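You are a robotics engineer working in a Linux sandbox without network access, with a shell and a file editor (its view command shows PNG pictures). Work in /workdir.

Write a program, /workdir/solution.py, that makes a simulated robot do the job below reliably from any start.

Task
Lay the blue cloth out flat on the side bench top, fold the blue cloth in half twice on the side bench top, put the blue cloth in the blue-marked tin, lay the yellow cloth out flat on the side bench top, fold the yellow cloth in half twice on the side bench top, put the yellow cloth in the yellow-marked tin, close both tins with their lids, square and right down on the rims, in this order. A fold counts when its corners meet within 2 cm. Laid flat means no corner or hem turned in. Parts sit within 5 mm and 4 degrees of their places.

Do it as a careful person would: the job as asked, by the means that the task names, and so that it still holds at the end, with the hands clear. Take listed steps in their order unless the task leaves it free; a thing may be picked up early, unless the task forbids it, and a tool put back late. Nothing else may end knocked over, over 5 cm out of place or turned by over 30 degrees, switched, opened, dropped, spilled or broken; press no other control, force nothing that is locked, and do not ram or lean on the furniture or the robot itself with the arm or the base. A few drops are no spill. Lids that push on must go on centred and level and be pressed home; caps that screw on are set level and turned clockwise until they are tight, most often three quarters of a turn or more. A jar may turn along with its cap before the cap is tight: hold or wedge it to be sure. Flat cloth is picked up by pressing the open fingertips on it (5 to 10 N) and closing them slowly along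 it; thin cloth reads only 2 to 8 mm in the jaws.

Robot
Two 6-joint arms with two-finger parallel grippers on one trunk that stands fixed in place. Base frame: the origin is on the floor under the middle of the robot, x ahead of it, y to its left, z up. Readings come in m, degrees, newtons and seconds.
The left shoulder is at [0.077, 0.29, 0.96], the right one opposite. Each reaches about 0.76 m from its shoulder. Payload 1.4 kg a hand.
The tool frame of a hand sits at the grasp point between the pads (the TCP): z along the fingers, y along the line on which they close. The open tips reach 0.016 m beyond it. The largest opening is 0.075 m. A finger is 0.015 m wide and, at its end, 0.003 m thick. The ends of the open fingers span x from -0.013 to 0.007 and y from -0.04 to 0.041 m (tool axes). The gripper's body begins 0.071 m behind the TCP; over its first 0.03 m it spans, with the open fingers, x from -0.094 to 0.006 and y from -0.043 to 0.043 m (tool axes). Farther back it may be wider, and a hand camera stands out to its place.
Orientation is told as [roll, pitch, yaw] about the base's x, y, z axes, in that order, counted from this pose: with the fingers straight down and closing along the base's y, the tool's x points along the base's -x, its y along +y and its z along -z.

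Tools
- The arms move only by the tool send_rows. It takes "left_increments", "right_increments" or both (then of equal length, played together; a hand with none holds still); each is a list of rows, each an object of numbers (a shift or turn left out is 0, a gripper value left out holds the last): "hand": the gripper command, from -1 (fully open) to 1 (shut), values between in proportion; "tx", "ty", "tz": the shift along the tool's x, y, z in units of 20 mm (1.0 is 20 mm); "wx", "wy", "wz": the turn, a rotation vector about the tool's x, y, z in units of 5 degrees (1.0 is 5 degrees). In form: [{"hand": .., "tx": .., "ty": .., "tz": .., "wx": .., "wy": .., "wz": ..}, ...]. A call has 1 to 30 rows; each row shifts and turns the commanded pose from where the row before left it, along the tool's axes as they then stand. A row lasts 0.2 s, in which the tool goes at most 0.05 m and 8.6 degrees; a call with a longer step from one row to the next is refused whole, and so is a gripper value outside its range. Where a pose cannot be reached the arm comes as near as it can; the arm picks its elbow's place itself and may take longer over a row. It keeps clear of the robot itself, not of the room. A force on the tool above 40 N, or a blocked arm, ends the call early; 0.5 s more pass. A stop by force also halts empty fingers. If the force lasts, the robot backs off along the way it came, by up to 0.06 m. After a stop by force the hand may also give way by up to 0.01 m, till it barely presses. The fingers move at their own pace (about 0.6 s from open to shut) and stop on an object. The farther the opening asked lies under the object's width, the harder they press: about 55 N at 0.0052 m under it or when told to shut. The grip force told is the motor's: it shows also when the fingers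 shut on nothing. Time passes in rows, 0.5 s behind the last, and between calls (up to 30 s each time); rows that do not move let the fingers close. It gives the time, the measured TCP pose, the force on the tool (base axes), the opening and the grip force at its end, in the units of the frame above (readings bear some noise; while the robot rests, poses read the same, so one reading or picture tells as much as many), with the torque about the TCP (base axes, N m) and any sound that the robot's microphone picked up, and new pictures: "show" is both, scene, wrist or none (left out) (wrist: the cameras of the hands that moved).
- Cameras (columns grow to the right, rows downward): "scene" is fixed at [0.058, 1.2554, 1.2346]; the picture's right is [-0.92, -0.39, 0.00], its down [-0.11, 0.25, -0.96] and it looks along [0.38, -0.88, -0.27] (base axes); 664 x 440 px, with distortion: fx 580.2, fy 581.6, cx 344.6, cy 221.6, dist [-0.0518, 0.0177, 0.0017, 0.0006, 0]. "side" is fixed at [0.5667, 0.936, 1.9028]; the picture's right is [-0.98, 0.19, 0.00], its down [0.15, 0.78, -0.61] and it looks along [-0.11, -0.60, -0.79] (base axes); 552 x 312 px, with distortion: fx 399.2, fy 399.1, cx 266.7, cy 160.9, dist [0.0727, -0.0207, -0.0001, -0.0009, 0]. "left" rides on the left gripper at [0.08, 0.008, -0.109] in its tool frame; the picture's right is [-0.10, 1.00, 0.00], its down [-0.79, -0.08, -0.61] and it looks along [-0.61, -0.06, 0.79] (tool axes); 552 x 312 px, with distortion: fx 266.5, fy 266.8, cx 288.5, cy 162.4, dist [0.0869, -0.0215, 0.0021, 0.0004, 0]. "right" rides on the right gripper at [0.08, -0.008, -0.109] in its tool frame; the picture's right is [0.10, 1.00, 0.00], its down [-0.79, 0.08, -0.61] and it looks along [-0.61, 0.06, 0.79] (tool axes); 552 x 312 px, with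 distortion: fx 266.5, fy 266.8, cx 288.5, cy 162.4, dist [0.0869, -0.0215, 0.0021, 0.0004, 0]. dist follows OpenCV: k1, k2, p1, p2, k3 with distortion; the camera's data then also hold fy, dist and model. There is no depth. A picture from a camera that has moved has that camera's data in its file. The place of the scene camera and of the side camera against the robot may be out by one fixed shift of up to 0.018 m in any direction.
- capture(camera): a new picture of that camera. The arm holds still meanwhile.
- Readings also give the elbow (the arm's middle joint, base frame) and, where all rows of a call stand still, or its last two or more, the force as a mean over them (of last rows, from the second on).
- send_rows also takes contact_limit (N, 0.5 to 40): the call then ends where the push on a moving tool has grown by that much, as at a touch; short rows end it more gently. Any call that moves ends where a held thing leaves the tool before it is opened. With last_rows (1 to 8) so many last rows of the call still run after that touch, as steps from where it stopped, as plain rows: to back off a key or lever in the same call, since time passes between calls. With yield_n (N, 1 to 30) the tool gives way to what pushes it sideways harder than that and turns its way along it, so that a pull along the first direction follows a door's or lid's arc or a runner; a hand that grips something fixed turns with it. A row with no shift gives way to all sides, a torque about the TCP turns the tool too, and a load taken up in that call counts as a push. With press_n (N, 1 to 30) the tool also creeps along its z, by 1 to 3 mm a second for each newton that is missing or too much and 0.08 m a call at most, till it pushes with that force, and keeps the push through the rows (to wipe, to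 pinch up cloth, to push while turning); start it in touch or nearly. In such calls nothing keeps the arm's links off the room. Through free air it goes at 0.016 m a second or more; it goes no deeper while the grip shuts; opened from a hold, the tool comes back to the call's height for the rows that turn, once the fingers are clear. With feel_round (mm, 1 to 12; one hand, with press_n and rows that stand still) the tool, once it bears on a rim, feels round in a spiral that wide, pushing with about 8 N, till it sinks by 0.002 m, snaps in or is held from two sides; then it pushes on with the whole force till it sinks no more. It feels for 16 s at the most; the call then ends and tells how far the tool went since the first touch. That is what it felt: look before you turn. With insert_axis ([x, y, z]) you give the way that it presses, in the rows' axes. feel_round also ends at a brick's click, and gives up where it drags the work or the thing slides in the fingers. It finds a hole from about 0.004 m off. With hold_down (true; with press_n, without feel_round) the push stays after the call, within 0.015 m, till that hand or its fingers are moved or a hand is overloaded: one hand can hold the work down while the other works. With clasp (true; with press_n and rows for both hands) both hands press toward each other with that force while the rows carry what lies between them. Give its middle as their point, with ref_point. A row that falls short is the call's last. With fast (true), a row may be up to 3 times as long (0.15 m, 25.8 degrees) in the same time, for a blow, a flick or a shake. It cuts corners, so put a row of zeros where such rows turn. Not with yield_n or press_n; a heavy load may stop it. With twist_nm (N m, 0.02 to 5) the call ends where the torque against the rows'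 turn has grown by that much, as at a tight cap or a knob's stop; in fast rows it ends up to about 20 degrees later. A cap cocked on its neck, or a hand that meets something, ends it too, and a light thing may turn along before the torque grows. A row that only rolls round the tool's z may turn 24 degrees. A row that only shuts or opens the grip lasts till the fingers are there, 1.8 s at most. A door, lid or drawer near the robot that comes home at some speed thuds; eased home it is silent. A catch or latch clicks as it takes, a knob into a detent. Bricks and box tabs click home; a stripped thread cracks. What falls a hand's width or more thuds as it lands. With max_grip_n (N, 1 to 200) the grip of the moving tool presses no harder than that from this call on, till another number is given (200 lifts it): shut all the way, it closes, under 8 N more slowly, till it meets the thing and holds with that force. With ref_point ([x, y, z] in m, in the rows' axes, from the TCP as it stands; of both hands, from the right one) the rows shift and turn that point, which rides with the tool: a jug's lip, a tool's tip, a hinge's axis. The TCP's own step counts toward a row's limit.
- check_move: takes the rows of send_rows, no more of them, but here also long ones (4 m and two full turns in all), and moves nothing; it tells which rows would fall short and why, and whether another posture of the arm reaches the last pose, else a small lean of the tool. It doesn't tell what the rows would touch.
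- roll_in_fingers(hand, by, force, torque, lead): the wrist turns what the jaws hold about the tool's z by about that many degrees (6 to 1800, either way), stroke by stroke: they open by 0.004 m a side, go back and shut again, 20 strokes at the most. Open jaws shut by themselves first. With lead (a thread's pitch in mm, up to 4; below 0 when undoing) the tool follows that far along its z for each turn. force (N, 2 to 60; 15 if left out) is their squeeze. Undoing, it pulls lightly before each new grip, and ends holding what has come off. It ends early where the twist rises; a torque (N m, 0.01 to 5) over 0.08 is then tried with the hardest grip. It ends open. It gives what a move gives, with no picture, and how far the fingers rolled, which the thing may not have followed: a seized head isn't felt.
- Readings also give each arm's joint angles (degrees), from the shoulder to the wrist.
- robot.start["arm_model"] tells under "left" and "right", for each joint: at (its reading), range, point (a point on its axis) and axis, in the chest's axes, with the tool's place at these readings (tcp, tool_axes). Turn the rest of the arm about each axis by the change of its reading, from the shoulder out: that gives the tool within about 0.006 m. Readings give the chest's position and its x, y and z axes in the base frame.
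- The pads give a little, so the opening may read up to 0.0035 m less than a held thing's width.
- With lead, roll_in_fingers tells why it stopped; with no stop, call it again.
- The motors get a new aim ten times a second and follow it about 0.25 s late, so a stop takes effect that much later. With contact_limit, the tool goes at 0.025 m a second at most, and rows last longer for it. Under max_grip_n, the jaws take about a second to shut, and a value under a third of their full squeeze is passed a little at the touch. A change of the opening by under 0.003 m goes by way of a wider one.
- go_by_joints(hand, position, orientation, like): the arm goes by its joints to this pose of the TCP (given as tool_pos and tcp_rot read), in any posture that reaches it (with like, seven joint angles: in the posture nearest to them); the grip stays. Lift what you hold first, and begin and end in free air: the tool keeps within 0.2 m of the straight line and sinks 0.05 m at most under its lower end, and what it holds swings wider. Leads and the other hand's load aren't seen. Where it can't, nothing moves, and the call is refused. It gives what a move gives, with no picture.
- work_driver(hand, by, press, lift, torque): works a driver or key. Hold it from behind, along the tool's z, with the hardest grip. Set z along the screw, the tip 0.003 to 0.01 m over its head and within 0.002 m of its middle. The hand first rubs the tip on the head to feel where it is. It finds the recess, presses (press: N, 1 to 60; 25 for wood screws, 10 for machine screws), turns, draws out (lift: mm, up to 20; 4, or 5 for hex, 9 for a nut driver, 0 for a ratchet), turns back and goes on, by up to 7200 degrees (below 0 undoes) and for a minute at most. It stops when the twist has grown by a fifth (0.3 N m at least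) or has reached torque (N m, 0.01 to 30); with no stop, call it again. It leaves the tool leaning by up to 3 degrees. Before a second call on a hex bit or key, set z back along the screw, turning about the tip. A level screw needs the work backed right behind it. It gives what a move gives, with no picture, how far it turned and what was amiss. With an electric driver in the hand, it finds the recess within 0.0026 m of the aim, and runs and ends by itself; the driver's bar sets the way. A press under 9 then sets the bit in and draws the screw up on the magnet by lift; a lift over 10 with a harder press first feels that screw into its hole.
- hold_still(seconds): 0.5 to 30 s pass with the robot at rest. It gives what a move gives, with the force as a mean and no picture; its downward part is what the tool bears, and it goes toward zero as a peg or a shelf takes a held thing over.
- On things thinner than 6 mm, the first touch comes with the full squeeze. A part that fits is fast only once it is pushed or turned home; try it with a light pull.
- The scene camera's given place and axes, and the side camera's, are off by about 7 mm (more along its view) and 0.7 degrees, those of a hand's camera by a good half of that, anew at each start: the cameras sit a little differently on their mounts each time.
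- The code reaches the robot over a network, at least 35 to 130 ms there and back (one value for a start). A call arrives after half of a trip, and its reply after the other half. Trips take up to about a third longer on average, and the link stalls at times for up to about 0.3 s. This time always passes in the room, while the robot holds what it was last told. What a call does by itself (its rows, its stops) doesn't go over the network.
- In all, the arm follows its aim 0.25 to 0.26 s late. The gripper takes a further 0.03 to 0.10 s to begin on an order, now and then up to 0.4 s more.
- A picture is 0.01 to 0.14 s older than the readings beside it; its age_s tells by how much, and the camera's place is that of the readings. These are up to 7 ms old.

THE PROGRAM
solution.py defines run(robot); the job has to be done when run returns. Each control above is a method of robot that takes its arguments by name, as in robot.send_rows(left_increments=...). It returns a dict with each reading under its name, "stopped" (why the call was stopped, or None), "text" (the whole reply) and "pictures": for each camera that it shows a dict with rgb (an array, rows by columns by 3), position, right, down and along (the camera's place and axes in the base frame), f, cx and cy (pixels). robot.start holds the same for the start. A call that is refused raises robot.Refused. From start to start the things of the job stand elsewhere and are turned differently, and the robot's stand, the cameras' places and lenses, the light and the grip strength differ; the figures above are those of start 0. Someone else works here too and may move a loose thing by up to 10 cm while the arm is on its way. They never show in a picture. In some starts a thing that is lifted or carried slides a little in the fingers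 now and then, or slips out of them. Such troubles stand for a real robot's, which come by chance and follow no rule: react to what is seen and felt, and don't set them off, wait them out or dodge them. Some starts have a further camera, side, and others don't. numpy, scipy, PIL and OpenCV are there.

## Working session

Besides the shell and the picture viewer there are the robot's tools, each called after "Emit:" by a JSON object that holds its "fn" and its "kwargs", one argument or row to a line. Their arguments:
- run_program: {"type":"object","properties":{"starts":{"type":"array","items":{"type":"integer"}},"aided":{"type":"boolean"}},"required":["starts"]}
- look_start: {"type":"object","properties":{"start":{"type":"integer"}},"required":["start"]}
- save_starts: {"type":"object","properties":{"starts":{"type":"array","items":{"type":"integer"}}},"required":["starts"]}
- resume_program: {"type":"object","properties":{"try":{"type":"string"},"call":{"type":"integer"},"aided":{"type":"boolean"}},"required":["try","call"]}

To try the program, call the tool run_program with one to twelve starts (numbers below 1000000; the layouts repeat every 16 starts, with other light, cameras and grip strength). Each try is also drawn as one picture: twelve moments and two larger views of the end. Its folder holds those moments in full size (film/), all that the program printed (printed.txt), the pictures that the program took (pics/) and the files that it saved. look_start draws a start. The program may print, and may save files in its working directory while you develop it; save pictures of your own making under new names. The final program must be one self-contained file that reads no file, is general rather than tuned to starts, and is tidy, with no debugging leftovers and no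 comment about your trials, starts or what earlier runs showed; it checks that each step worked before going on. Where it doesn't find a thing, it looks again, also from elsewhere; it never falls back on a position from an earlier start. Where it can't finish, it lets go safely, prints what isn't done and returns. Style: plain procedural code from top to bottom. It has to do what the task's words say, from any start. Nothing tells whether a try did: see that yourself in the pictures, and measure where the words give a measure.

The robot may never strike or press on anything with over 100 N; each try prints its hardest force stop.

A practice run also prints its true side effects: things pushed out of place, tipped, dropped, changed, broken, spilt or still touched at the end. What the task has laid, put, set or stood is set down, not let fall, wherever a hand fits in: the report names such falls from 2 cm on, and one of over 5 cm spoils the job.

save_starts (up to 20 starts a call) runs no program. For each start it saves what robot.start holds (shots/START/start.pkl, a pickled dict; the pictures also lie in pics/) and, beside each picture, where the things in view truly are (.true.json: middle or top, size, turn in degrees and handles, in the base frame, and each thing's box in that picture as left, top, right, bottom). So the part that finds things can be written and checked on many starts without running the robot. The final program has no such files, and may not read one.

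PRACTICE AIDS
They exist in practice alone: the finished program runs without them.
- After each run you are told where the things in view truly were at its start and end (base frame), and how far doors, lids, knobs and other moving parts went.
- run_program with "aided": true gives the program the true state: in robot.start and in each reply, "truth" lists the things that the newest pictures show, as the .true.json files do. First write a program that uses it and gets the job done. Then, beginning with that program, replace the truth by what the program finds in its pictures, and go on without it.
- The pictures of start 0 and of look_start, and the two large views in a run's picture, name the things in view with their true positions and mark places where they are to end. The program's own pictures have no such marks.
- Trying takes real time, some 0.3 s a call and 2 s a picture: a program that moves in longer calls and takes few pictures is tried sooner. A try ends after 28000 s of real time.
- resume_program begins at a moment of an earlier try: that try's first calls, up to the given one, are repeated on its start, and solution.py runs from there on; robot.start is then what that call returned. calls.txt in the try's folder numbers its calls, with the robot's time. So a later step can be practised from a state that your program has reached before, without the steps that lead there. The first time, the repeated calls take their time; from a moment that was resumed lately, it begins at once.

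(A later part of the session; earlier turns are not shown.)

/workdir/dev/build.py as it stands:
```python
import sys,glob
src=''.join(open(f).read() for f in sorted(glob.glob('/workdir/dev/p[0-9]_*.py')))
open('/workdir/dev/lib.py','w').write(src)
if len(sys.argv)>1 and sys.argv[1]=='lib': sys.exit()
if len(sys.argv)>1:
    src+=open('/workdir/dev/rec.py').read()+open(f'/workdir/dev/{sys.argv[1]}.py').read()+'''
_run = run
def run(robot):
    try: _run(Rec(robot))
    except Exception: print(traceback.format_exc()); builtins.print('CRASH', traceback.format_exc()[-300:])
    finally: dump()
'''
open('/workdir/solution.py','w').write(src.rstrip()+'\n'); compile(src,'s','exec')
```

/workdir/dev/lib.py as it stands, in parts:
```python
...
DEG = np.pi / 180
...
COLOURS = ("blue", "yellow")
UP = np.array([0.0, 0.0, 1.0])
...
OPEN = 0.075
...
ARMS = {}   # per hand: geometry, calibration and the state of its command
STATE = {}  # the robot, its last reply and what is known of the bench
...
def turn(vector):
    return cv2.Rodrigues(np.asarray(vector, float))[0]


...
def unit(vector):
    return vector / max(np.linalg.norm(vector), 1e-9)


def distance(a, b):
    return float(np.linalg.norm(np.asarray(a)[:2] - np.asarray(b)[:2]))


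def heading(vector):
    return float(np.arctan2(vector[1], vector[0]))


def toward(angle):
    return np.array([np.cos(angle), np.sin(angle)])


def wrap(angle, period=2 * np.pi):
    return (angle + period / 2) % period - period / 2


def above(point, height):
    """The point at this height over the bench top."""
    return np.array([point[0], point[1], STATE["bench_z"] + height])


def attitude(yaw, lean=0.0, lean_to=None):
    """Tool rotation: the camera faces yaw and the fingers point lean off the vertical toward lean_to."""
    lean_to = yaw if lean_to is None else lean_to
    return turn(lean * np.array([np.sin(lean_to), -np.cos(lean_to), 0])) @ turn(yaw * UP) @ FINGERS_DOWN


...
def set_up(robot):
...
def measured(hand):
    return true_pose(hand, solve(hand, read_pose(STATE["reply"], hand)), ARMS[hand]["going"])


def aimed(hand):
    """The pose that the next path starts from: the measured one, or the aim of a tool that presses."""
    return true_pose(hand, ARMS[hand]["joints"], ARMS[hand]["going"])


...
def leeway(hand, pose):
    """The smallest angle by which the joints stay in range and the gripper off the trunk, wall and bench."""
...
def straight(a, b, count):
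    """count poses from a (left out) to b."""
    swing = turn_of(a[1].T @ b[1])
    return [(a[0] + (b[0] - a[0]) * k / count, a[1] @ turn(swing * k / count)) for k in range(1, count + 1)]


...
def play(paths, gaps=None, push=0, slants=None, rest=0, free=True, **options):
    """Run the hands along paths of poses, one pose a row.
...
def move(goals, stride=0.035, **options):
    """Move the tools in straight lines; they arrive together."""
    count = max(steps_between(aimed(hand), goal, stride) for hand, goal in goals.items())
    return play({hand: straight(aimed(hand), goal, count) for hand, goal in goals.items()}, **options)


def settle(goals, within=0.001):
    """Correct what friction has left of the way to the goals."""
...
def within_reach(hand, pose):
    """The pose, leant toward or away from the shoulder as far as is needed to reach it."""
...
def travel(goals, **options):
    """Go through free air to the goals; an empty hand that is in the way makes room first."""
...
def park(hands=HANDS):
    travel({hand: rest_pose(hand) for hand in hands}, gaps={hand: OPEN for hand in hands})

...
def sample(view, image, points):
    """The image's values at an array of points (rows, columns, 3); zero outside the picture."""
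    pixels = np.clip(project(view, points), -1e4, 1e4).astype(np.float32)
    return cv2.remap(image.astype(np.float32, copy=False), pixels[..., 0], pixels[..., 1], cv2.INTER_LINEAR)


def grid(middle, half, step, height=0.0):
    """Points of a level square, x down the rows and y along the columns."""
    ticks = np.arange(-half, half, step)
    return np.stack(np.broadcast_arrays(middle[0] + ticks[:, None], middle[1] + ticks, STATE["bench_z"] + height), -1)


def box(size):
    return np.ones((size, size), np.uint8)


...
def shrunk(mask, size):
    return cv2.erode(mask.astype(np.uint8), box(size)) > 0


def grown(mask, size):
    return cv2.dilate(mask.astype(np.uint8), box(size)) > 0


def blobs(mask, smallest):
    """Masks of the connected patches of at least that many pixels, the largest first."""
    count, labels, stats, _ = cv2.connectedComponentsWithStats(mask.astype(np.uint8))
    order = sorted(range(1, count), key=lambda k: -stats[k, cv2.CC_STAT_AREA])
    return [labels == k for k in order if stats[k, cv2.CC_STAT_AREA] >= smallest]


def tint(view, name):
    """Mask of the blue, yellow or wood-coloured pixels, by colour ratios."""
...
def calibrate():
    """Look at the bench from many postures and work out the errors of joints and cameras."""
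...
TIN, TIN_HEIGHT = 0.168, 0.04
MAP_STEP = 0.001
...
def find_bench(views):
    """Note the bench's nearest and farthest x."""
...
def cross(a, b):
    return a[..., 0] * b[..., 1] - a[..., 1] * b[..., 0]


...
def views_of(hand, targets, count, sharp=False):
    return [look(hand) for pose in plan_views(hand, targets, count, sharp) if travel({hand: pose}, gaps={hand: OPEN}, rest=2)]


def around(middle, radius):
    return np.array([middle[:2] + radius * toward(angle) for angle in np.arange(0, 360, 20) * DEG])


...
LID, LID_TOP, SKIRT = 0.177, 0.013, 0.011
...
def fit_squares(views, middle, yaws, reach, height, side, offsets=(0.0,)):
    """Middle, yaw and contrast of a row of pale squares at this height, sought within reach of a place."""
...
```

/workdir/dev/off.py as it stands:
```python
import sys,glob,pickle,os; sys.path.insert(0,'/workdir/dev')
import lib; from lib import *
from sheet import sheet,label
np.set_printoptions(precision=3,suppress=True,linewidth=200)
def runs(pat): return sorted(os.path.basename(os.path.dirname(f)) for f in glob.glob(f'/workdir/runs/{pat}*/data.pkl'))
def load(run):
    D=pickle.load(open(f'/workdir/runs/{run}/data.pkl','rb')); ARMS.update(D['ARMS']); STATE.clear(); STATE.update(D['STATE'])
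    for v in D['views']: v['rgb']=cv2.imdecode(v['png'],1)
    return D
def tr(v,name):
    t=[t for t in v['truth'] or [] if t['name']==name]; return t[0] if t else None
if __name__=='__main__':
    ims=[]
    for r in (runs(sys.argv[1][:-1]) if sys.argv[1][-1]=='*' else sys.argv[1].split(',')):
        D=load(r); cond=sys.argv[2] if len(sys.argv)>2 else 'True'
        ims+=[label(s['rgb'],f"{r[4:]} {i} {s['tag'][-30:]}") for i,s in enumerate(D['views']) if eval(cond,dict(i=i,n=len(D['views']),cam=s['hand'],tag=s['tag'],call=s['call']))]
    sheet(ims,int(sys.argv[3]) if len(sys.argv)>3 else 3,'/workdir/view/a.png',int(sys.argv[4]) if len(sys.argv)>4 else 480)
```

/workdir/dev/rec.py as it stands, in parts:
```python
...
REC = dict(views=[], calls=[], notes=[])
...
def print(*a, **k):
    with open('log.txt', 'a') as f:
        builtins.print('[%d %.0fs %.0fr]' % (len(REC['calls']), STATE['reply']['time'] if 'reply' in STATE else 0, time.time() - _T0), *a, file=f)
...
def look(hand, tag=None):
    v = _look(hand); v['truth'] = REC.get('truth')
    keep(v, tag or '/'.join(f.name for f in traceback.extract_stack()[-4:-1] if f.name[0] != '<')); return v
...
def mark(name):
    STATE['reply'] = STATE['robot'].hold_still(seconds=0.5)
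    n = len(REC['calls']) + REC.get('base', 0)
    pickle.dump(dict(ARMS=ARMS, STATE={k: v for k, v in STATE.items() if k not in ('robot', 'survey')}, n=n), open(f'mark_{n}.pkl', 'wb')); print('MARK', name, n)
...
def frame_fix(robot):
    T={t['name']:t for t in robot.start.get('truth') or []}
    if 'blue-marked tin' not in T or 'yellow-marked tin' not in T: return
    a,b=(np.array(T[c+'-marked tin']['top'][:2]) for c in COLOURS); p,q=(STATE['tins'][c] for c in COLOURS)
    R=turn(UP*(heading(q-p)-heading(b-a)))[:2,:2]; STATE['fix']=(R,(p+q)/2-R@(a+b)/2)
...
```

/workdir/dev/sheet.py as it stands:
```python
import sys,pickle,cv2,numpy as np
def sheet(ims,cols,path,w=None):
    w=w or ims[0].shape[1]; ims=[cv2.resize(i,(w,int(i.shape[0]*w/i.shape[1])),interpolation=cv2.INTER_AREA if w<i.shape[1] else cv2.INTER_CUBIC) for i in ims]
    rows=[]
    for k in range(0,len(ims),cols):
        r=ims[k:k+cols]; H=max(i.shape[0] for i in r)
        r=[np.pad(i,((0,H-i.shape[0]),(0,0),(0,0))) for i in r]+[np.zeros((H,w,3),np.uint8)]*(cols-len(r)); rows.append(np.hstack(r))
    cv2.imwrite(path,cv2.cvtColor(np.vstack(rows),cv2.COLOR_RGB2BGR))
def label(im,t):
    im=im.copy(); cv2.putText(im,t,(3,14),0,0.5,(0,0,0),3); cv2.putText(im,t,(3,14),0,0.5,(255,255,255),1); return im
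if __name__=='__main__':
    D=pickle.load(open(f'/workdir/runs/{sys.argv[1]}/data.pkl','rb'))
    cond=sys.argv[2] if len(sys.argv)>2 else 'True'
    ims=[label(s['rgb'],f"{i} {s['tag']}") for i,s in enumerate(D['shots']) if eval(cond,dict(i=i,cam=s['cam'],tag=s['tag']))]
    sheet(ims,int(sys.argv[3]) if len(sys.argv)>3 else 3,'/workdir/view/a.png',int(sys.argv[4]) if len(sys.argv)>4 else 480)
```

Emit:
{"fn": "run_program", "kwargs": {
  "starts": [0,1,4,5,7,9,12,13,14,15],
  "aided": true
}}

```text
start 0: the program ran to its end; ended at 156 s after 76 calls; force stops 0; side effects: none; picture: runs/053_start0/film.png
truly, at the start (base frame, m): blue cloth middle [0.391, 0.293, 0.744], its own corners [[0.364, 0.39, 0.733], [0.393, 0.325, 0.731], [0.427, 0.254, 0.742], [0.334, 0.336, 0.731]], 29% lying open; side bench top top [0.534, -0.04, 0.73], turned -90.0 degrees; blue-marked tin top [0.404, -0.22, 0.733], turned -90.0 degrees; yellow cloth middle [0.631, 0.311, 0.746], its own corners [[0.539, 0.385, 0.738], [0.576, 0.339, 0.731], [0.733, 0.276, 0.731], [0.698, 0.356, 0.732]], 30% lying open; yellow-marked tin top [0.586, -0.22, 0.733], turned -90.0 degrees; square tin lid middle [0.395, -0.431, 0.747], turned -93.0 degrees; square tin lid middle [0.638, -0.43, 0.747], turned 92.0 degrees; strapped tin pair middle [0.495, -0.22, 0.75], turned -90.0 degrees
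truly, at the end (base frame, m): blue cloth middle [0.391, 0.293, 0.744], its own corners [[0.364, 0.39, 0.733], [0.393, 0.325, 0.731], [0.427, 0.254, 0.742], [0.334, 0.336, 0.731]], 29% lying open; side bench top top [0.534, -0.04, 0.73], turned -90.0 degrees; blue-marked tin top [0.404, -0.22, 0.733], turned -90.0 degrees; yellow cloth middle [0.631, 0.311, 0.746], its own corners [[0.539, 0.385, 0.738], [0.576, 0.339, 0.731], [0.733, 0.276, 0.731], [0.698, 0.356, 0.732]], 30% lying open; yellow-marked tin top [0.586, -0.22, 0.733], turned -90.0 degrees; square tin lid middle [0.395, -0.431, 0.747], turned -93.0 degrees; square tin lid middle [0.638, -0.43, 0.747], turned 92.0 degrees; strapped tin pair middle [0.495, -0.22, 0.75], turned -90.0 degrees

start 1: the program ran to its end; ended at 157 s after 79 calls; force stops 0; side effects: none; picture: runs/053_start1/film.png
truly, at the start (base frame, m): blue cloth middle [0.357, 0.35, 0.745], its own corners [[0.324, 0.455, 0.731], [0.368, 0.383, 0.731], [0.375, 0.291, 0.76], [0.292, 0.393, 0.731]], 31% lying open; side bench top top [0.534, 0.01, 0.73], turned -90.0 degrees; blue-marked tin top [0.404, -0.17, 0.733], turned -90.0 degrees; yellow cloth middle [0.638, 0.291, 0.746], its own corners [[0.534, 0.35, 0.735], [0.576, 0.297, 0.731], [0.74, 0.247, 0.731], [0.714, 0.344, 0.731]], 32% lying open; yellow-marked tin top [0.586, -0.17, 0.733], turned -90.0 degrees; square tin lid middle [0.395, -0.374, 0.747], turned -80.0 degrees; square tin lid middle [0.666, -0.364, 0.747], turned -92.0 degrees; strapped tin pair middle [0.495, -0.17, 0.75], turned -90.0 degrees
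truly, at the end (base frame, m): blue cloth middle [0.357, 0.35, 0.745], its own corners [[0.324, 0.455, 0.731], [0.368, 0.383, 0.731], [0.375, 0.291, 0.76], [0.292, 0.393, 0.731]], 31% lying open; side bench top top [0.534, 0.01, 0.73], turned -90.0 degrees; blue-marked tin top [0.404, -0.17, 0.733], turned -90.0 degrees; yellow cloth middle [0.638, 0.291, 0.746], its own corners [[0.534, 0.35, 0.735], [0.576, 0.297, 0.731], [0.74, 0.247, 0.731], [0.714, 0.344, 0.731]], 32% lying open; yellow-marked tin top [0.586, -0.17, 0.733], turned -90.0 degrees; square tin lid middle [0.395, -0.374, 0.747], turned -80.0 degrees; square tin lid middle [0.666, -0.364, 0.747], turned -92.0 degrees; strapped tin pair middle [0.495, -0.17, 0.75], turned -90.0 degrees

start 4: the program ran to its end; ended at 155 s after 79 calls; force stops 0; side effects: none; picture: runs/053_start4/film.png
truly, at the start (base frame, m): blue cloth middle [0.264, 0.274, 0.744], its own corners [[0.217, 0.357, 0.731], [0.272, 0.301, 0.731], [0.297, 0.221, 0.746], [0.225, 0.326, 0.731]], 30% lying open; side bench top top [0.434, 0.01, 0.73], turned -90.0 degrees; blue-marked tin top [0.304, -0.17, 0.733], turned -90.0 degrees; yellow cloth middle [0.51, 0.283, 0.744], its own corners [[0.408, 0.342, 0.732], [0.432, 0.307, 0.731], [0.611, 0.282, 0.731], [0.588, 0.325, 0.732]], 27% lying open; yellow-marked tin top [0.486, -0.17, 0.733], turned -90.0 degrees; square tin lid middle [0.279, -0.377, 0.747], turned -93.0 degrees; square tin lid middle [0.581, -0.374, 0.747], turned -97.0 degrees; strapped tin pair middle [0.395, -0.17, 0.75], turned -90.0 degrees
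truly, at the end (base frame, m): blue cloth middle [0.264, 0.274, 0.744], its own corners [[0.217, 0.357, 0.731], [0.272, 0.301, 0.731], [0.297, 0.221, 0.746], [0.225, 0.326, 0.731]], 30% lying open; side bench top top [0.434, 0.01, 0.73], turned -90.0 degrees; blue-marked tin top [0.304, -0.17, 0.733], turned -90.0 degrees; yellow cloth middle [0.51, 0.283, 0.744], its own corners [[0.408, 0.342, 0.732], [0.432, 0.307, 0.731], [0.611, 0.282, 0.731], [0.588, 0.325, 0.732]], 27% lying open; yellow-marked tin top [0.486, -0.17, 0.733], turned -90.0 degrees; square tin lid middle [0.279, -0.377, 0.747], turned -93.0 degrees; square tin lid middle [0.581, -0.374, 0.747], turned -97.0 degrees; strapped tin pair middle [0.395, -0.17, 0.75], turned -90.0 degrees

start 5: the program ran to its end; ended at 164 s after 79 calls; force stops 0; side effects: none; picture: runs/053_start5/film.png
truly, at the start (base frame, m): blue cloth middle [0.34, 0.295, 0.741], its own corners [[0.304, 0.392, 0.736], [0.334, 0.327, 0.731], [0.371, 0.203, 0.74], [0.282, 0.344, 0.731]], 32% lying open; side bench top top [0.434, -0.04, 0.73], turned -90.0 degrees; blue-marked tin top [0.304, -0.22, 0.733], turned -90.0 degrees; yellow cloth middle [0.548, 0.312, 0.747], its own corners [[0.43, 0.311, 0.735], [0.488, 0.284, 0.73], [0.657, 0.321, 0.731], [0.598, 0.381, 0.731]], 30% lying open; yellow-marked tin top [0.486, -0.22, 0.733], turned -90.0 degrees; square tin lid middle [0.286, -0.438, 0.747], turned -85.0 degrees; square tin lid middle [0.564, -0.436, 0.747], turned -92.0 degrees; strapped tin pair middle [0.395, -0.22, 0.75], turned -90.0 degrees
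truly, at the end (base frame, m): blue cloth middle [0.34, 0.295, 0.741], its own corners [[0.304, 0.392, 0.736], [0.334, 0.327, 0.731], [0.371, 0.203, 0.74], [0.282, 0.344, 0.731]], 32% lying open; side bench top top [0.434, -0.04, 0.73], turned -90.0 degrees; blue-marked tin top [0.304, -0.22, 0.733], turned -90.0 degrees; yellow cloth middle [0.548, 0.312, 0.747], its own corners [[0.43, 0.311, 0.735], [0.488, 0.284, 0.73], [0.657, 0.321, 0.731], [0.598, 0.381, 0.731]], 30% lying open; yellow-marked tin top [0.486, -0.22, 0.733], turned -90.0 degrees; square tin lid middle [0.286, -0.438, 0.747], turned -85.0 degrees; square tin lid middle [0.564, -0.436, 0.747], turned -92.0 degrees; strapped tin pair middle [0.395, -0.22, 0.75], turned -90.0 degrees

start 7: the program ran to its end; ended at 151 s after 76 calls; force stops 0; side effects: none; picture: runs/053_start7/film.png
truly, at the start (base frame, m): blue cloth middle [0.321, 0.336, 0.748], its own corners [[0.307, 0.439, 0.731], [0.319, 0.364, 0.731], [0.355, 0.255, 0.731], [0.27, 0.391, 0.731]], 30% lying open; side bench top top [0.484, -0.04, 0.73], turned -90.0 degrees; blue-marked tin top [0.354, -0.22, 0.733], turned -90.0 degrees; yellow cloth middle [0.598, 0.325, 0.744], its own corners [[0.49, 0.326, 0.735], [0.536, 0.302, 0.731], [0.724, 0.27, 0.731], [0.629, 0.424, 0.731]], 37% lying open; yellow-marked tin top [0.536, -0.22, 0.733], turned -90.0 degrees; square tin lid middle [0.344, -0.415, 0.747], turned -94.0 degrees; square tin lid middle [0.62, -0.419, 0.747], turned -96.0 degrees; strapped tin pair middle [0.445, -0.22, 0.75], turned -90.0 degrees
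truly, at the end (base frame, m): blue cloth middle [0.321, 0.336, 0.748], its own corners [[0.307, 0.439, 0.731], [0.319, 0.364, 0.731], [0.355, 0.255, 0.731], [0.27, 0.391, 0.731]], 30% lying open; side bench top top [0.484, -0.04, 0.73], turned -90.0 degrees; blue-marked tin top [0.354, -0.22, 0.733], turned -90.0 degrees; yellow cloth middle [0.598, 0.325, 0.744], its own corners [[0.49, 0.326, 0.735], [0.536, 0.302, 0.731], [0.724, 0.27, 0.731], [0.629, 0.424, 0.731]], 37% lying open; yellow-marked tin top [0.536, -0.22, 0.733], turned -90.0 degrees; square tin lid middle [0.344, -0.415, 0.747], turned -94.0 degrees; square tin lid middle [0.62, -0.419, 0.747], turned -96.0 degrees; strapped tin pair middle [0.445, -0.22, 0.75], turned -90.0 degrees

start 9: the program ran to its end; ended at 158 s after 76 calls; force stops 0; side effects: none; picture: runs/053_start9/film.png
truly, at the start (base frame, m): blue cloth middle [0.427, 0.18, 0.746], its own corners [[0.399, 0.284, 0.731], [0.412, 0.207, 0.731], [0.438, 0.054, 0.78], [0.374, 0.233, 0.731]], 33% lying open; side bench top top [0.534, -0.09, 0.73], turned -90.0 degrees; blue-marked tin top [0.404, -0.27, 0.733], turned -90.0 degrees; yellow cloth middle [0.669, 0.225, 0.744], its own corners [[0.571, 0.286, 0.734], [0.595, 0.222, 0.731], [0.757, 0.194, 0.731], [0.76, 0.288, 0.732]], 38% lying open; yellow-marked tin top [0.586, -0.27, 0.733], turned -90.0 degrees; square tin lid middle [0.384, -0.486, 0.747], turned -95.0 degrees; square tin lid middle [0.652, -0.471, 0.747], turned -98.0 degrees; strapped tin pair middle [0.495, -0.27, 0.75], turned -90.0 degrees
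truly, at the end (base frame, m): blue cloth middle [0.427, 0.18, 0.746], its own corners [[0.399, 0.284, 0.731], [0.412, 0.207, 0.731], [0.438, 0.054, 0.78], [0.374, 0.233, 0.731]], 33% lying open; side bench top top [0.534, -0.09, 0.73], turned -90.0 degrees; blue-marked tin top [0.404, -0.27, 0.733], turned -90.0 degrees; yellow cloth middle [0.669, 0.225, 0.744], its own corners [[0.571, 0.286, 0.734], [0.595, 0.222, 0.731], [0.757, 0.194, 0.731], [0.76, 0.288, 0.732]], 38% lying open; yellow-marked tin top [0.586, -0.27, 0.733], turned -90.0 degrees; square tin lid middle [0.384, -0.486, 0.747], turned -95.0 degrees; square tin lid middle [0.652, -0.471, 0.747], turned -98.0 degrees; strapped tin pair middle [0.495, -0.27, 0.75], turned -90.0 degrees

start 12: the program ran to its end; ended at 155 s after 79 calls; force stops 0; side effects: none; picture: runs/053_start12/film.png
truly, at the start (base frame, m): blue cloth middle [0.378, 0.237, 0.743], its own corners [[0.348, 0.342, 0.731], [0.391, 0.269, 0.731], [0.391, 0.083, 0.731], [0.307, 0.282, 0.731]], 44% lying open; side bench top top [0.484, -0.04, 0.73], turned -90.0 degrees; blue-marked tin top [0.354, -0.22, 0.733], turned -90.0 degrees; yellow cloth middle [0.578, 0.267, 0.741], its own corners [[0.479, 0.34, 0.731], [0.529, 0.294, 0.731], [0.65, 0.243, 0.731], [0.651, 0.326, 0.731]], 34% lying open; yellow-marked tin top [0.536, -0.22, 0.733], turned -90.0 degrees; square tin lid middle [0.327, -0.425, 0.747], turned -89.0 degrees; square tin lid middle [0.549, -0.42, 0.747], turned -88.0 degrees; strapped tin pair middle [0.445, -0.22, 0.75], turned -90.0 degrees
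truly, at the end (base frame, m): blue cloth middle [0.378, 0.237, 0.743], its own corners [[0.348, 0.342, 0.731], [0.391, 0.269, 0.731], [0.391, 0.083, 0.731], [0.307, 0.282, 0.731]], 44% lying open; side bench top top [0.484, -0.04, 0.73], turned -90.0 degrees; blue-marked tin top [0.354, -0.22, 0.733], turned -90.0 degrees; yellow cloth middle [0.578, 0.267, 0.741], its own corners [[0.479, 0.34, 0.731], [0.529, 0.294, 0.731], [0.65, 0.243, 0.731], [0.651, 0.326, 0.731]], 34% lying open; yellow-marked tin top [0.536, -0.22, 0.733], turned -90.0 degrees; square tin lid middle [0.327, -0.425, 0.747], turned -89.0 degrees; square tin lid middle [0.549, -0.42, 0.747], turned -88.0 degrees; strapped tin pair middle [0.445, -0.22, 0.75], turned -90.0 degrees

start 13: the program ran to its end; ended at 159 s after 76 calls; force stops 0; side effects: none; picture: runs/053_start13/film.png
truly, at the start (base frame, m): blue cloth middle [0.438, 0.181, 0.746], its own corners [[0.403, 0.288, 0.731], [0.45, 0.211, 0.73], [0.48, 0.13, 0.736], [0.364, 0.218, 0.731]], 31% lying open; side bench top top [0.534, -0.14, 0.73], turned -90.0 degrees; blue-marked tin top [0.404, -0.32, 0.733], turned -90.0 degrees; yellow cloth middle [0.658, 0.204, 0.744], its own corners [[0.538, 0.207, 0.735], [0.596, 0.169, 0.731], [0.761, 0.204, 0.731], [0.698, 0.306, 0.732]], 39% lying open; yellow-marked tin top [0.586, -0.32, 0.733], turned -90.0 degrees; square tin lid middle [0.378, -0.539, 0.747], turned -90.0 degrees; square tin lid middle [0.607, -0.54, 0.747], turned -89.0 degrees; strapped tin pair middle [0.495, -0.32, 0.75], turned -90.0 degrees
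truly, at the end (base frame, m): blue cloth middle [0.438, 0.181, 0.746], its own corners [[0.403, 0.288, 0.731], [0.45, 0.211, 0.73], [0.48, 0.13, 0.736], [0.364, 0.218, 0.731]], 31% lying open; side bench top top [0.534, -0.14, 0.73], turned -90.0 degrees; blue-marked tin top [0.404, -0.32, 0.733], turned -90.0 degrees; yellow cloth middle [0.658, 0.204, 0.744], its own corners [[0.538, 0.207, 0.735], [0.596, 0.169, 0.731], [0.761, 0.204, 0.731], [0.698, 0.306, 0.732]], 39% lying open; yellow-marked tin top [0.586, -0.32, 0.733], turned -90.0 degrees; square tin lid middle [0.378, -0.539, 0.747], turned -90.0 degrees; square tin lid middle [0.607, -0.54, 0.747], turned -89.0 degrees; strapped tin pair middle [0.495, -0.32, 0.75], turned -90.0 degrees

start 14: the program ran to its end; ended at 153 s after 79 calls; force stops 0; side effects: none; picture: runs/053_start14/film.png
truly, at the start (base frame, m): blue cloth middle [0.389, 0.355, 0.743], its own corners [[0.381, 0.455, 0.732], [0.392, 0.389, 0.731], [0.393, 0.276, 0.744], [0.354, 0.417, 0.731]], 32% lying open; side bench top top [0.484, 0.01, 0.73], turned -90.0 degrees; blue-marked tin top [0.354, -0.17, 0.733], turned -90.0 degrees; yellow cloth middle [0.603, 0.297, 0.744], its own corners [[0.499, 0.353, 0.731], [0.549, 0.312, 0.731], [0.711, 0.255, 0.731], [0.664, 0.37, 0.732]], 35% lying open; yellow-marked tin top [0.536, -0.17, 0.733], turned -90.0 degrees; square tin lid middle [0.375, -0.387, 0.747], turned -94.0 degrees; square tin lid middle [0.612, -0.377, 0.747], turned 99.0 degrees; strapped tin pair middle [0.445, -0.17, 0.75], turned -90.0 degrees
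truly, at the end (base frame, m): blue cloth middle [0.389, 0.355, 0.743], its own corners [[0.381, 0.455, 0.732], [0.392, 0.389, 0.731], [0.393, 0.276, 0.744], [0.354, 0.417, 0.731]], 32% lying open; side bench top top [0.484, 0.01, 0.73], turned -90.0 degrees; blue-marked tin top [0.354, -0.17, 0.733], turned -90.0 degrees; yellow cloth middle [0.603, 0.297, 0.744], its own corners [[0.499, 0.353, 0.731], [0.549, 0.312, 0.731], [0.711, 0.255, 0.731], [0.664, 0.37, 0.732]], 35% lying open; yellow-marked tin top [0.536, -0.17, 0.733], turned -90.0 degrees; square tin lid middle [0.375, -0.387, 0.747], turned -94.0 degrees; square tin lid middle [0.612, -0.377, 0.747], turned 99.0 degrees; strapped tin pair middle [0.445, -0.17, 0.75], turned -90.0 degrees

start 15: the program ran to its end; ended at 152 s after 76 calls; force stops 0; side effects: none; picture: runs/053_start15/film.png
truly, at the start (base frame, m): blue cloth middle [0.36, 0.285, 0.745], its own corners [[0.453, 0.33, 0.772], [0.318, 0.325, 0.771], [0.284, 0.214, 0.731], [0.431, 0.184, 0.763]], 47% lying open; side bench top top [0.484, -0.04, 0.73], turned -90.0 degrees; blue-marked tin top [0.354, -0.22, 0.733], turned -90.0 degrees; yellow cloth middle [0.518, 0.298, 0.745], its own corners [[0.416, 0.367, 0.731], [0.454, 0.3, 0.73], [0.615, 0.268, 0.731], [0.578, 0.354, 0.731]], 32% lying open; yellow-marked tin top [0.536, -0.22, 0.733], turned -90.0 degrees; square tin lid middle [0.339, -0.428, 0.747], turned -82.0 degrees; square tin lid middle [0.587, -0.415, 0.747], turned -88.0 degrees; strapped tin pair middle [0.445, -0.22, 0.75], turned -90.0 degrees
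truly, at the end (base frame, m): blue cloth middle [0.36, 0.285, 0.745], its own corners [[0.453, 0.33, 0.772], [0.318, 0.325, 0.771], [0.284, 0.214, 0.731], [0.431, 0.184, 0.763]], 47% lying open; side bench top top [0.484, -0.04, 0.73], turned -90.0 degrees; blue-marked tin top [0.354, -0.22, 0.733], turned -90.0 degrees; yellow cloth middle [0.518, 0.298, 0.745], its own corners [[0.416, 0.367, 0.731], [0.454, 0.3, 0.73], [0.615, 0.268, 0.731], [0.578, 0.354, 0.731]], 32% lying open; yellow-marked tin top [0.536, -0.22, 0.733], turned -90.0 degrees; square tin lid middle [0.339, -0.428, 0.747], turned -82.0 degrees; square tin lid middle [0.587, -0.415, 0.747], turned -88.0 degrees; strapped tin pair middle [0.445, -0.22, 0.75], turned -90.0 degrees
```

```bash
cd /workdir; dev/L 053 'calib' | paste - - ; ls runs/053*/mark* | sed 's/runs.053_start//; s/.mark_/:/; s/.pkl//' | tr '\n' ' '; cat > dev/t_l.py <<'E'
from off import *
import time
def mine(P):
    P=np.array(P,float); R,t=STATE['fix']; return P[...,:2]@R.T+t
for r in runs('053'):
    D=load(r); a,b=STATE['tins']['blue'],STATE['tins']['yellow']; m=(a+b)/2
    V=[v for v in D['views'] if v['tag']=='tins']; t=time.time()
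    p,yaw,c=fit_squares(V,m+[0.05,-0.06],np.arange(-30,31,2)*DEG,0.13,TIN_HEIGHT,TIN,(-0.091,0.091))
    s='%s tins %s %.1f %.2f %.1fs'%(r[9:],np.round((p-m)*1e3,1),(yaw-heading(b-a))/DEG,c,time.time()-t)
    s+=' sides '+' '.join('%.2f'%fit_squares(V,p,[yaw],0.004,TIN_HEIGHT,S,(-0.091,0.091))[2] for S in (.164,.166,.168,.170))
    L=sorted({(*t['centre'],t['yaw']) for v in D['views'] for t in v['truth'] if 'lid' in t['name']})
    for tag,l in zip(('near','far'),L):
        V=[v for v in D['views'] if v['tag']==tag]
        p,yaw,c=fit_squares(V,mine(l[:2])+[0.006,0.004],np.arange(-45,45,2)*DEG,0.02,LID_TOP,LID)
        s+=' | %s %.1f %.2f'%(np.round((p-mine(l[:2]))*1e3,1),wrap(yaw-heading(b-a)-l[3]*DEG,np.pi/2)/DEG,c)
    print(s)
E
cd dev; python3 t_l.py; python3 off.py '053_start1,053_start13' "tag in ('near','far') or tag=='tins' and i%3>0" 4 340
```

```text
== 053_start0	[60] calibrated on 1314 sightings, misfit 0.20, bench top at 0.730
== 053_start1	[63] calibrated on 1244 sightings, misfit 0.24, bench top at 0.730
== 053_start12	[63] calibrated on 1093 sightings, misfit 0.22, bench top at 0.731
== 053_start13	[60] calibrated on 1339 sightings, misfit 0.23, bench top at 0.730
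== 053_start14	[63] calibrated on 1276 sightings, misfit 0.28, bench top at 0.733
== 053_start15	[60] calibrated on 1172 sightings, misfit 0.23, bench top at 0.732
== 053_start4	[63] calibrated on 1342 sightings, misfit 0.31, bench top at 0.733
== 053_start5	[63] calibrated on 1378 sightings, misfit 0.24, bench top at 0.731
== 053_start7	[60] calibrated on 1253 sightings, misfit 0.25, bench top at 0.732
== 053_start9	[60] calibrated on 532 sightings, misfit 0.24, bench top at 0.729
0:62 1:65 12:65 13:62 14:65 15:62 4:65 5:65 7:62 9:62 0 tins [-1.5  1.5] 0.2 0.18 0.6s sides 0.17 0.18 0.18 0.30 | [-1.5  0.5] 0.7 0.22 | [-5.5  1.5] -0.1 0.14
1 tins [-1.  0.] 0.0 0.10 0.7s sides 0.09 0.07 0.10 0.18 | [1. 0.] 0.0 0.21 | [-2.   1.5] 0.0 0.11
12 tins [-0.5  0. ] -0.4 0.24 0.5s sides 0.16 0.12 0.24 0.27 | [-0.5  2.5] -0.4 0.16 | [0. 2.] -0.6 0.23
13 tins [-1.   1.5] 0.0 0.29 0.6s sides 0.18 0.10 0.29 0.32 | [-0.5  3. ] 0.0 0.30 | [-1.  2.] -0.5 0.22
14 tins [-1.  0.] -0.2 0.27 0.6s sides 0.19 0.14 0.27 0.28 | [2. 1.] 0.5 0.20 | [-2.   4.5] 0.0 0.13
15 tins [-3.   0.5] 0.0 0.22 0.5s sides 0.15 0.11 0.22 0.29 | [1.5 0.5] 0.0 0.29 | [-1.   2.5] -0.2 0.23
4 tins [-1.5 -0.5] -0.6 0.31 0.6s sides 0.16 0.15 0.31 0.30 | [-0.5  2. ] -0.1 0.29 | [-3.5  1. ] -0.9 0.17
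5 tins [-0.5  0. ] -0.2 0.30 0.6s sides 0.17 0.12 0.30 0.32 | [-1.5 -0.5] -0.9 0.30 | [-2.5  0.5] 0.3 0.20
7 tins [ 0. -1.] -0.3 0.18 0.5s sides 0.15 0.11 0.18 0.26 | [-1.  -1.5] 0.2 0.22 | [-2.5  0.5] -0.6 0.21
9 tins [-1.  -0.5] -0.3 0.18 0.5s sides 0.14 0.13 0.18 0.24 | [-2.  1.] -0.3 0.22 | [-3.5 -1. ] -0.3 0.17
```

View /workdir/view/a.png

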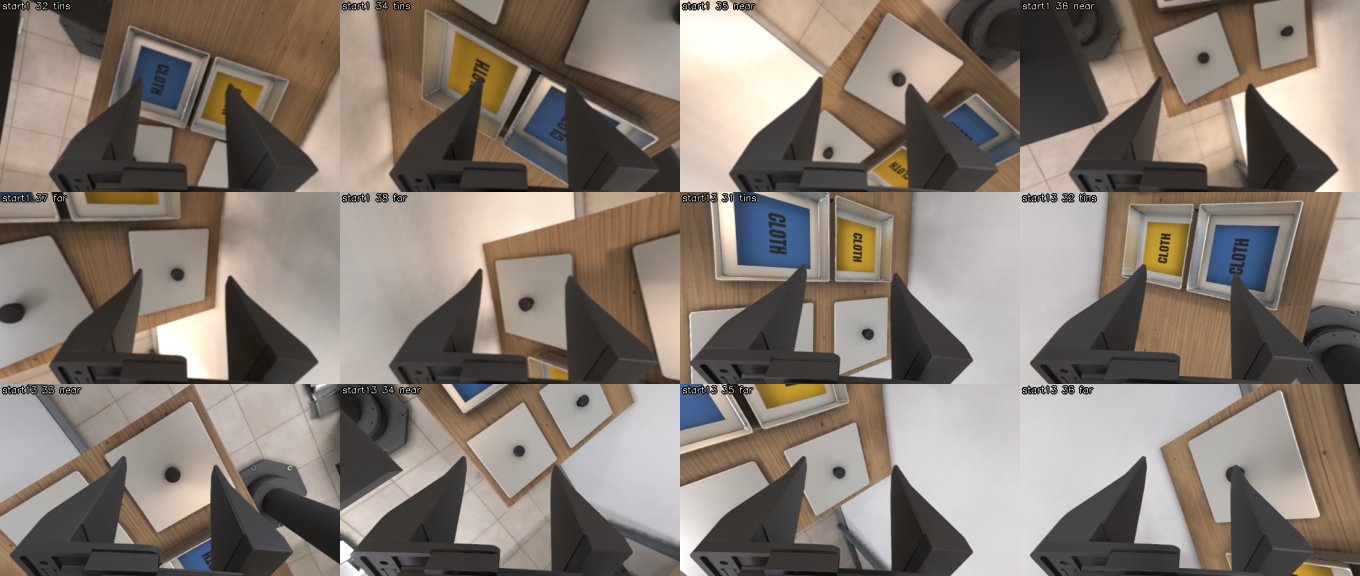

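```bash
cd /workdir; cat > dev/p7_lids.py <<'E'


# ---------------------------------------------------------------- seeing tins and lids

LID, LID_TOP, SKIRT = 0.178, 0.013, 0.011
KNOB = 0.031  # height of the knob's head over the lid's lower edge
RIM, TIN_PITCH = 0.171, 0.182


def edge_map(views, points):
    """How much paler each point is than its surroundings, as a mean over the views."""
    total, count = 0, 0
    for view in views:
        clear = shrunk(sample(view, ~grown(view.get("hidden", ARMS[view["hand"]]["fingers"]), 7), points) > 0.99, 3).astype(np.float32)
        pale = sample(view, np.log(view["rgb"][..., 2] + 10.0), points) * clear
        total += np.clip(pale - cv2.GaussianBlur(pale, (0, 0), 4) / (cv2.GaussianBlur(clear, (0, 0), 4) + 1e-3), -0.25, 0.25) * clear
        count += clear
    return total / np.maximum(count, 1)


def square_sides(yaw, side, offsets, outs):
    """Points (out, side, point, xy) along the sides of a row of squares, moved outward by each of outs."""
    ticks = np.arange(-0.42, 0.421, 0.02)[:, None] * side
    return np.array([[np.vstack([toward(way) * (side / 2 + out) + toward(way + np.pi / 2) * ticks + toward(yaw) * offset
                                 for offset in offsets]) for way in yaw + np.arange(4) * np.pi / 2] for out in outs])


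def fit_squares(views, middle, yaws, reach, height, side, offsets=(0.0,)):
    """Middle, yaw and the four sides' contrasts of a row of pale squares at this height, within reach of a place."""
    extent, found = 0.75 * side + max(offsets), []
    points = grid(middle, extent + reach, 0.002, height)
    edges, half = edge_map(views, points), int(extent / 0.002)
    for yaw in yaws:
        pattern = np.zeros((2 * half + 1, 2 * half + 1), np.float32)
        for band, sign in zip(square_sides(yaw, side, offsets, (-0.002, 0.002)), (1, -1)):
            np.add.at(pattern, tuple(np.round(band.reshape(-1, 2) / 0.002).astype(int).T + half), sign)
        _, contrast, _, (column, row) = cv2.minMaxLoc(cv2.matchTemplate(edges, pattern, cv2.TM_CCORR))
        found.append((contrast, yaw, points[row + half, column + half, :2]))
    _, rough, middle = max(found, key=lambda fit: fit[0])
    points, outs, found = grid(middle, extent + 0.01, MAP_STEP, height), np.arange(-0.0065, 0.0066, 0.0005), []
    edges = edge_map(views, points)
    for yaw in rough + np.arange(-2, 2.1, 0.25) * DEG:
        cells = (middle + square_sides(yaw, side, offsets, outs) - points[0, 0, :2]) / MAP_STEP
        profile = ndimage.map_coordinates(edges, np.moveaxis(cells, -1, 0), order=1).mean(2)
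        steps = profile[:-6] - profile[6:]
        out, weight = outs[steps.argmax(0) + 3], np.clip(steps.max(0) - 0.05, 1e-6, 0.1)
        shift = ((out * weight)[:2] - (out * weight)[2:]) / (weight[:2] + weight[2:])
        found.append((middle + turn(yaw * UP)[:2, :2] @ shift, yaw, steps.max(0), out))
    return max(found, key=lambda fit: fit[2].sum())


def find_knobs(views, middle, half, base):
    """Places of the black knobs of lids whose lower edges are at about this height."""
    points = grid(middle, half, 0.002, base + KNOB - 0.004)
    radius = np.hypot(*np.indices((61, 61)) - 30) * 0.002
    disc, ring = (np.float32(part / part.sum()) for part in (radius < 0.009, (radius > 0.028) & (radius < 0.06)))
    knobs = []
    for view in views:
        clear = ~grown(ARMS[view["hand"]]["fingers"], 7)
        bright = view["rgb"].max(2)
        dark = bright < 0.45 * cv2.morphologyEx(bright, cv2.MORPH_CLOSE, box(61))
        plain = ~dark & ~tint(view, "blue") & (view["rgb"][..., 2] > 0.66 * bright)
        seen, black, grey = (cv2.filter2D(sample(view, clear & mask, points), -1, part) for mask, part in ((True, ring), (dark, disc), (plain, ring)))
        knobs += [points[spot][:, :2].mean(0) for spot in blobs((black > 0.85) & (seen > 0.5) & (grey > 0.9 * seen), 1)]
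    return [knob for k, knob in enumerate(knobs) if all(distance(knob, other) > 0.08 for other in knobs[:k])]
E
python3 dev/build.py lib; cat > dev/t_l.py <<'E'
from off import *
import time
def mine(P):
    P=np.array(P,float); R,t=STATE['fix']; return P[...,:2]@R.T+t
f=lambda o:np.round((o[:2]+o[2:])*1e3)
for r in runs('053'):
    D=load(r); a,b=STATE['tins']['blue'],STATE['tins']['yellow']; m=(a+b)/2
    V=[v for v in D['views'] if v['tag']=='tins']; t=time.time()
    p,yaw,c,o=fit_squares(V,m+[0.05,-0.06],np.arange(-30,31,2)*DEG,0.13,TIN_HEIGHT,RIM,(-0.091,0.091))
    s='%s tins %s %.1f %.2f %s'%(r[9:],np.round((p-m)*1e3,1),(yaw-heading(b-a))/DEG,c.min(),f(o))
    L=sorted({(*t['centre'],t['yaw']) for v in D['views'] for t in v['truth'] if 'lid' in t['name']})
    for tag,l in zip(('near','far'),L):
        V=[v for v in D['views'] if v['tag']==tag]; K=find_knobs(V,m-[0,.2],0.35,0); k=min(K,key=lambda k:distance(k,mine(l[:2])))
        p,yaw,c,o=fit_squares(V,k,np.arange(-45,45,2)*DEG,0.02,LID_TOP,LID)
        s+=' | %d %s %s %.1f %.2f %s'%(len(K),np.round((k-mine(l[:2]))*1e3),np.round((p-mine(l[:2]))*1e3,1),wrap(yaw-heading(b-a)-l[3]*DEG,np.pi/2)/DEG,c.min(),f(o))
    print(s.replace('. ',' ').replace('  ',' '),len(find_knobs(D['views'][-7:],m,0.5,0)))
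E
cd dev; python3 t_l.py
```

```text
0 tins [-1.2 0.5] -0.3 0.19 [-1 -1.] | 3 [1 1.] [-1.4 0.6] 0.7 0.28 [-2 -2.] | 3 [-2 1.] [-5.2 1.6] -0.3 0.17 [-4 -4.] 5
1 tins [-0  0.2] -0.2 0.20 [ 0 -0.] | 3 [2 0.] [0.7 0.1] 0.0 0.30 [-2 -1.] | 2 [-1 1.] [-3.4 1.5] -0.5 0.21 [-4 -4.] 4
12 tins [-0.2 -0.2] -0.4 0.24 [-1 -2.] | 3 [2 2.] [-1.1 1.9] -0.1 0.24 [-5 -4.] | 2 [3 1.] [-1.5 2.2] -0.6 0.23 [-5 -2.] 4
13 tins [-1  1.5] 0.0 0.32 [-2 -2.] | 4 [1 4.] [-0.5 3.4] -0.2 0.40 [-2 -2.] | 2 [-0 1.] [-1.6 2.3] -0.5 0.38 [-2 -4.] 3
14 tins [-0.3 0.2] -0.2 0.18 [-1 -2.] | 2 [3 3.] [1.2 1.2] 0.5 0.47 [-4 -4.] | 2 [-1 5.] [-0.9 4.6] 0.3 0.16 [-5 -3.] 3
15 tins [-2.3 0.8] 0.0 0.24 [-0 -1.] | 3 [3 1.] [1.2 0.5] 0.0 0.32 [-1 -3.] | 3 [1 2.] [-1.8 2.1] -0.2 0.23 [-3 -3.] 4
4 tins [-0.5 -0.3] -0.6 0.29 [-1 -2.] | 2 [1 2.] [-0.7 2.3] -0.1 0.38 [-3 -4.] | 1 [-3 2.] [-5  1.3] -0.6 0.18 [-4 -1.] 2
5 tins [-0.5 -0.3] -0.2 0.31 [-2 -2.] | 2 [1 0.] [-1.1 -0.7] -0.7 0.42 [-3 -3.] | 2 [-0 -0.] [-2.7 0.5] -0.2 0.32 [-4 -4.] 3
7 tins [-0 -0.8] -0.1 0.22 [-1 -1.] | 3 [ 1 -0.] [-1.5 -1 ] 0.2 0.41 [-4 -3.] | 2 [-1 1.] [-1.9 0.2] -0.8 0.03 [ 5 -2.] 4
9 tins [-0.7 -0.5] -0.3 0.19 [-1 -2.] | 2 [-3 2.] [-2.3 0.9] -0.3 0.42 [-3 -4.] | 2 [-2 -2.] [-4.9 -1.1] -0.1 0.26 [-5 -4.] 2
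```

```bash
cd /workdir; sed -i 's/^LID, LID_TOP, SKIRT = .*/LID, LID_TOP, SKIRT = 0.177, 0.011, 0.01/; s/RIM, TIN_PITCH = 0.171/RIM, TIN_PITCH = 0.17/; s/base + KNOB - 0.004/base + KNOB - 0.002/; s/, yaw, steps.max(0), out))/, yaw, steps.max(0)))/' dev/p7_lids.py; cat >> dev/p7_lids.py <<'E'


def find_lids(views, middle, half, base=0.0):
    """Middle and yaw of each lid in the views whose lower edge is at about this height."""
    fits = [fit_squares(views, knob, np.arange(-45, 45, 2) * DEG, 0.016, base + LID_TOP, LID)
            for knob in find_knobs(views, middle, half, base) if STATE["near"] < knob[0] < STATE["far"]]
    return [(spot, yaw) for spot, yaw, contrasts in fits if np.sort(contrasts)[1] > 0.1]


def locate_tins():
    """Find the tins' rims anew, since the pair may have been moved; tell whether they were found."""
    for radius in (0.11, 0.2):
        a, b = (STATE["tins"][colour] for colour in COLOURS)
        views = views_of("right", np.vstack([around(a, radius), around(b, radius)]), 3)
        if views:
            middle, yaw, contrasts = fit_squares(views, (a + b) / 2, heading(b - a) + np.arange(-40, 41, 2) * DEG, 0.14,
                                                 TIN_HEIGHT, RIM, (-TIN_PITCH / 2, TIN_PITCH / 2))
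            print("tins moved", np.round((middle - (a + b) / 2) * 1e3, 1), "%.1f" % (wrap(yaw - heading(b - a)) / DEG), contrasts)
            if np.sort(contrasts)[1] > 0.1:
                STATE["tins"] = {colour: middle + toward(yaw) * way * TIN_PITCH / 2 for colour, way in zip(COLOURS, (-1, 1))}
                return True
    return False


def tins_yaw():
    return wrap(heading(STATE["tins"]["yellow"] - STATE["tins"]["blue"]), np.pi / 2)


# ---------------------------------------------------------------- closing the tins

def composed(frame, pose):
    """A pose given within a frame, in the frame's own parent."""
    return frame[0] + frame[1] @ pose[0], frame[1] @ pose[1]


def inverse(pose):
    return -pose[1].T @ pose[0], pose[1].T


def lid_route(colour):
    """Poses of a lid that hooks its outer corner over the tin, is drawn against it and comes down level."""
    tin, yaw = STATE["tins"][colour], tins_yaw()
    outward = unit(unit(tin - STATE["tins"][COLOURS[colour == "blue"]]) - toward(yaw + np.pi / 2))
    return [(above(tin + outward * out, TIN_HEIGHT + up), turn(tilt * DEG * np.cross(UP, np.r_[outward, 0])) @ turn(yaw * UP))
            for out, up, tilt in ((0.009, 0.03, 4), (0.009, 0.016, 4), (0.009, 0.001, 4), (-0.004, 0.0, 4), (-0.003, -0.005, 2), (0, -SKIRT, 0))]


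def knob_grip(lid, goals):
    """The most upright pose of the right hand on the lid's knob, in the lid's frame, with which it reaches the goals too."""
    out = heading(lid[0] + goals[-1][0] - 2 * ARMS["right"]["base"]) - heading(lid[1][:, 0]) / 2
    options = []
    for lean in np.arange(0, 49, 2) * DEG:
        rotation = attitude(out, lean)
        grip = KNOB * UP + rotation[:, 0] * 0.001, rotation
        options.append((min(leeway("right", composed(pose, grip)) for pose in [lid, (lid[0] + 0.07 * UP, lid[1])] + goals), grip))
        if options[-1][0] > 4 * DEG:
            break
    return max(options, key=lambda option: option[0])[1]


def holds_knob():
    return 0.008 < STATE["reply"]["right_finger_gap"] < 0.035


def grip_seen(grip):
    """The hand's pose in the frame of the level lid that it holds, as its camera shows it; None if the lid isn't there."""
    view = look("right")
    view["hidden"] = view["rgb"].max(2) < 0.6 * np.percentile(view["rgb"][:80].max(2), 50)
    lid = composed(view["tool"], inverse(grip))
    middle, yaw, contrasts = fit_squares([view], lid[0], heading(lid[1][:, 0]) + np.arange(-20, 21, 2) * DEG, 0.014,
                                         lid[0][2] - STATE["bench_z"] + LID_TOP, LID)
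    print("in hand", np.round((middle - lid[0][:2]) * 1e3, 1), "%.1f" % (wrap(yaw - heading(lid[1][:, 0])) / DEG), contrasts)
    return composed(inverse((np.r_[middle, lid[0][2]], turn(yaw * UP))), view["tool"])


def take_lid(spot, yaw, base, goals):
    """Grip the lid by its knob and lift it above the tins; return the grip, or None."""
    lid = above(spot, base), turn(yaw * UP)
    grip = knob_grip(lid, goals)
    pose = composed(lid, grip)
    back = pose[0] - 0.035 * pose[1][:, 2] + 0.025 * UP
    if not (travel({"right": within_reach("right", (back + 0.03 * UP, pose[1]))}, gaps={"right": OPEN}) and move({"right": (back, pose[1])}, rest=2)):
        return None
    knobs = find_knobs([look("right")], spot, 0.08, base)
    print("knob", [np.round((k - spot) * 1e3, 1) for k in knobs], "lean %.0f" % (np.arccos(-grip[1][2, 2] * 0.99999) / DEG), "leeway %.1f" % (leeway("right", pose) / DEG))
    move({"right": pose}, stride=0.015, gaps={"right": 0.05}, rest=2)
    settle({"right": pose}, 0.0015)
    play({"right": [aimed("right")] * 5}, gaps={"right": [0.042, 0.034, 0.028, 0.022, 0]}, rest=2)
    if not holds_knob():
        return None
    grip = composed(inverse(lid), measured("right"))
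    LREP("gripped", grip)
    move({"right": composed((above(spot, TIN_HEIGHT + 0.03), lid[1]), grip)}, stride=0.015, rest=2)
    LREP("lifted", grip)
    return grip if holds_knob() else None


def put_lid(colour, grip):
    """Carry the held lid over the tin, hook it on, press it down and let go."""
    route = lid_route(colour)
    move({"right": composed((route[0][0], route[-1][1]), grip)}, stride=0.02, rest=2)
    LREP("over", grip)
    seen = grip_seen(grip)
    LREP("seen", seen)
    poses = [composed(lid, grip) for lid in route]
    move({"right": poses[1]}, stride=0.006, rest=2)
    settle({"right": poses[1]})
    LREP("ready", grip, colour)
    for k in (2, 3, 4):
        play({"right": straight(poses[k - 1], poses[k], 5)}, rest=2, free=False)
        LREP("step%d" % k, grip, colour)
    play({"right": straight(poses[4], poses[5], 5)}, push=[0, 0, 0, 2, 4, 8], rest=4, free=False)
    LREP("pressed", grip, colour)
    play({"right": [poses[5]]}, gaps={"right": [0, 0, 0.026, 0.034, 0.05]}, rest=5)
    move({"right": (poses[5][0] - 0.03 * poses[5][1][:, 2] + 0.03 * UP, poses[5][1])}, stride=0.015)
    LREP("left", grip, colour)
E
cat >> dev/rec.py <<'E'
def LREP(tag,grip,colour=None):
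    lid=composed(measured('right'),inverse(grip)); T={}
    for cam in ('right','left'):
        STATE['robot'].capture(camera=cam)
        for t in REC['truth'] or []: T.setdefault(t['name'],[]).append(t)
        if 'square tin lid' in T and 'strapped tin pair' in T: break
    if 'square tin lid' not in T: return print(tag,'no truth')
    t=min(T['square tin lid'],key=lambda t:distance(mine(t['centre']),lid[0])); c=lid[0]+lid[1][:,2]*.0175-above([0,0],0); r=STATE['reply']
    s='%s true-mine %s yaw %.1f tilt %s gap %.1f F %s'%(tag,np.round((mine(t['centre'])-c)*1e3),wrap(t['yaw']*DEG+heading(STATE['fix'][0][:,0])-heading(lid[1][:,0]),np.pi/2)/DEG,t['tilt'],r['right_finger_gap']*1e3,np.round(r['right_contact_force']))
    if colour and 'strapped tin pair' in T:
        p=T['strapped tin pair'][0]; q=np.array(p['centre'][:2])+toward(p['yaw']*DEG+np.pi/2)*(.091 if colour=='yellow' else -.091)
        s+=' | off tin %s z %.0f yaw %.0f pair %s %s'%(np.round((t['centre'][:2]-q)*1e3),(t['centre'][2]-.7475)*1e3,wrap(t['yaw']-p['yaw'],90),p['centre'][:2],p['yaw'])
    print(s)
E
cat > dev/x_lid.py <<'E'

def run(robot):
    set_up(robot); calibrate(); frame_fix(robot); find_bench(STATE['survey']); park(['left']); mark('cal')
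    for colour in ('yellow','blue'):
        locate_tins(); tin=STATE['tins'][colour]; guess=tin+[0.04 if colour=='yellow' else -0.01,-0.21]
        V=views_of('right',around(guess,0.13),2); L=find_lids(V,guess,0.35); print('lids',L)
        spot,yaw=min(L,key=lambda l:distance(l[0],guess))
        grip=take_lid(spot,yaw,0,lid_route(colour))
        put_lid(colour,grip); views_of('right',around(tin,0.12),2); mark(colour)
E
python3 dev/build.py x_lid
```

```text
(no output)
```

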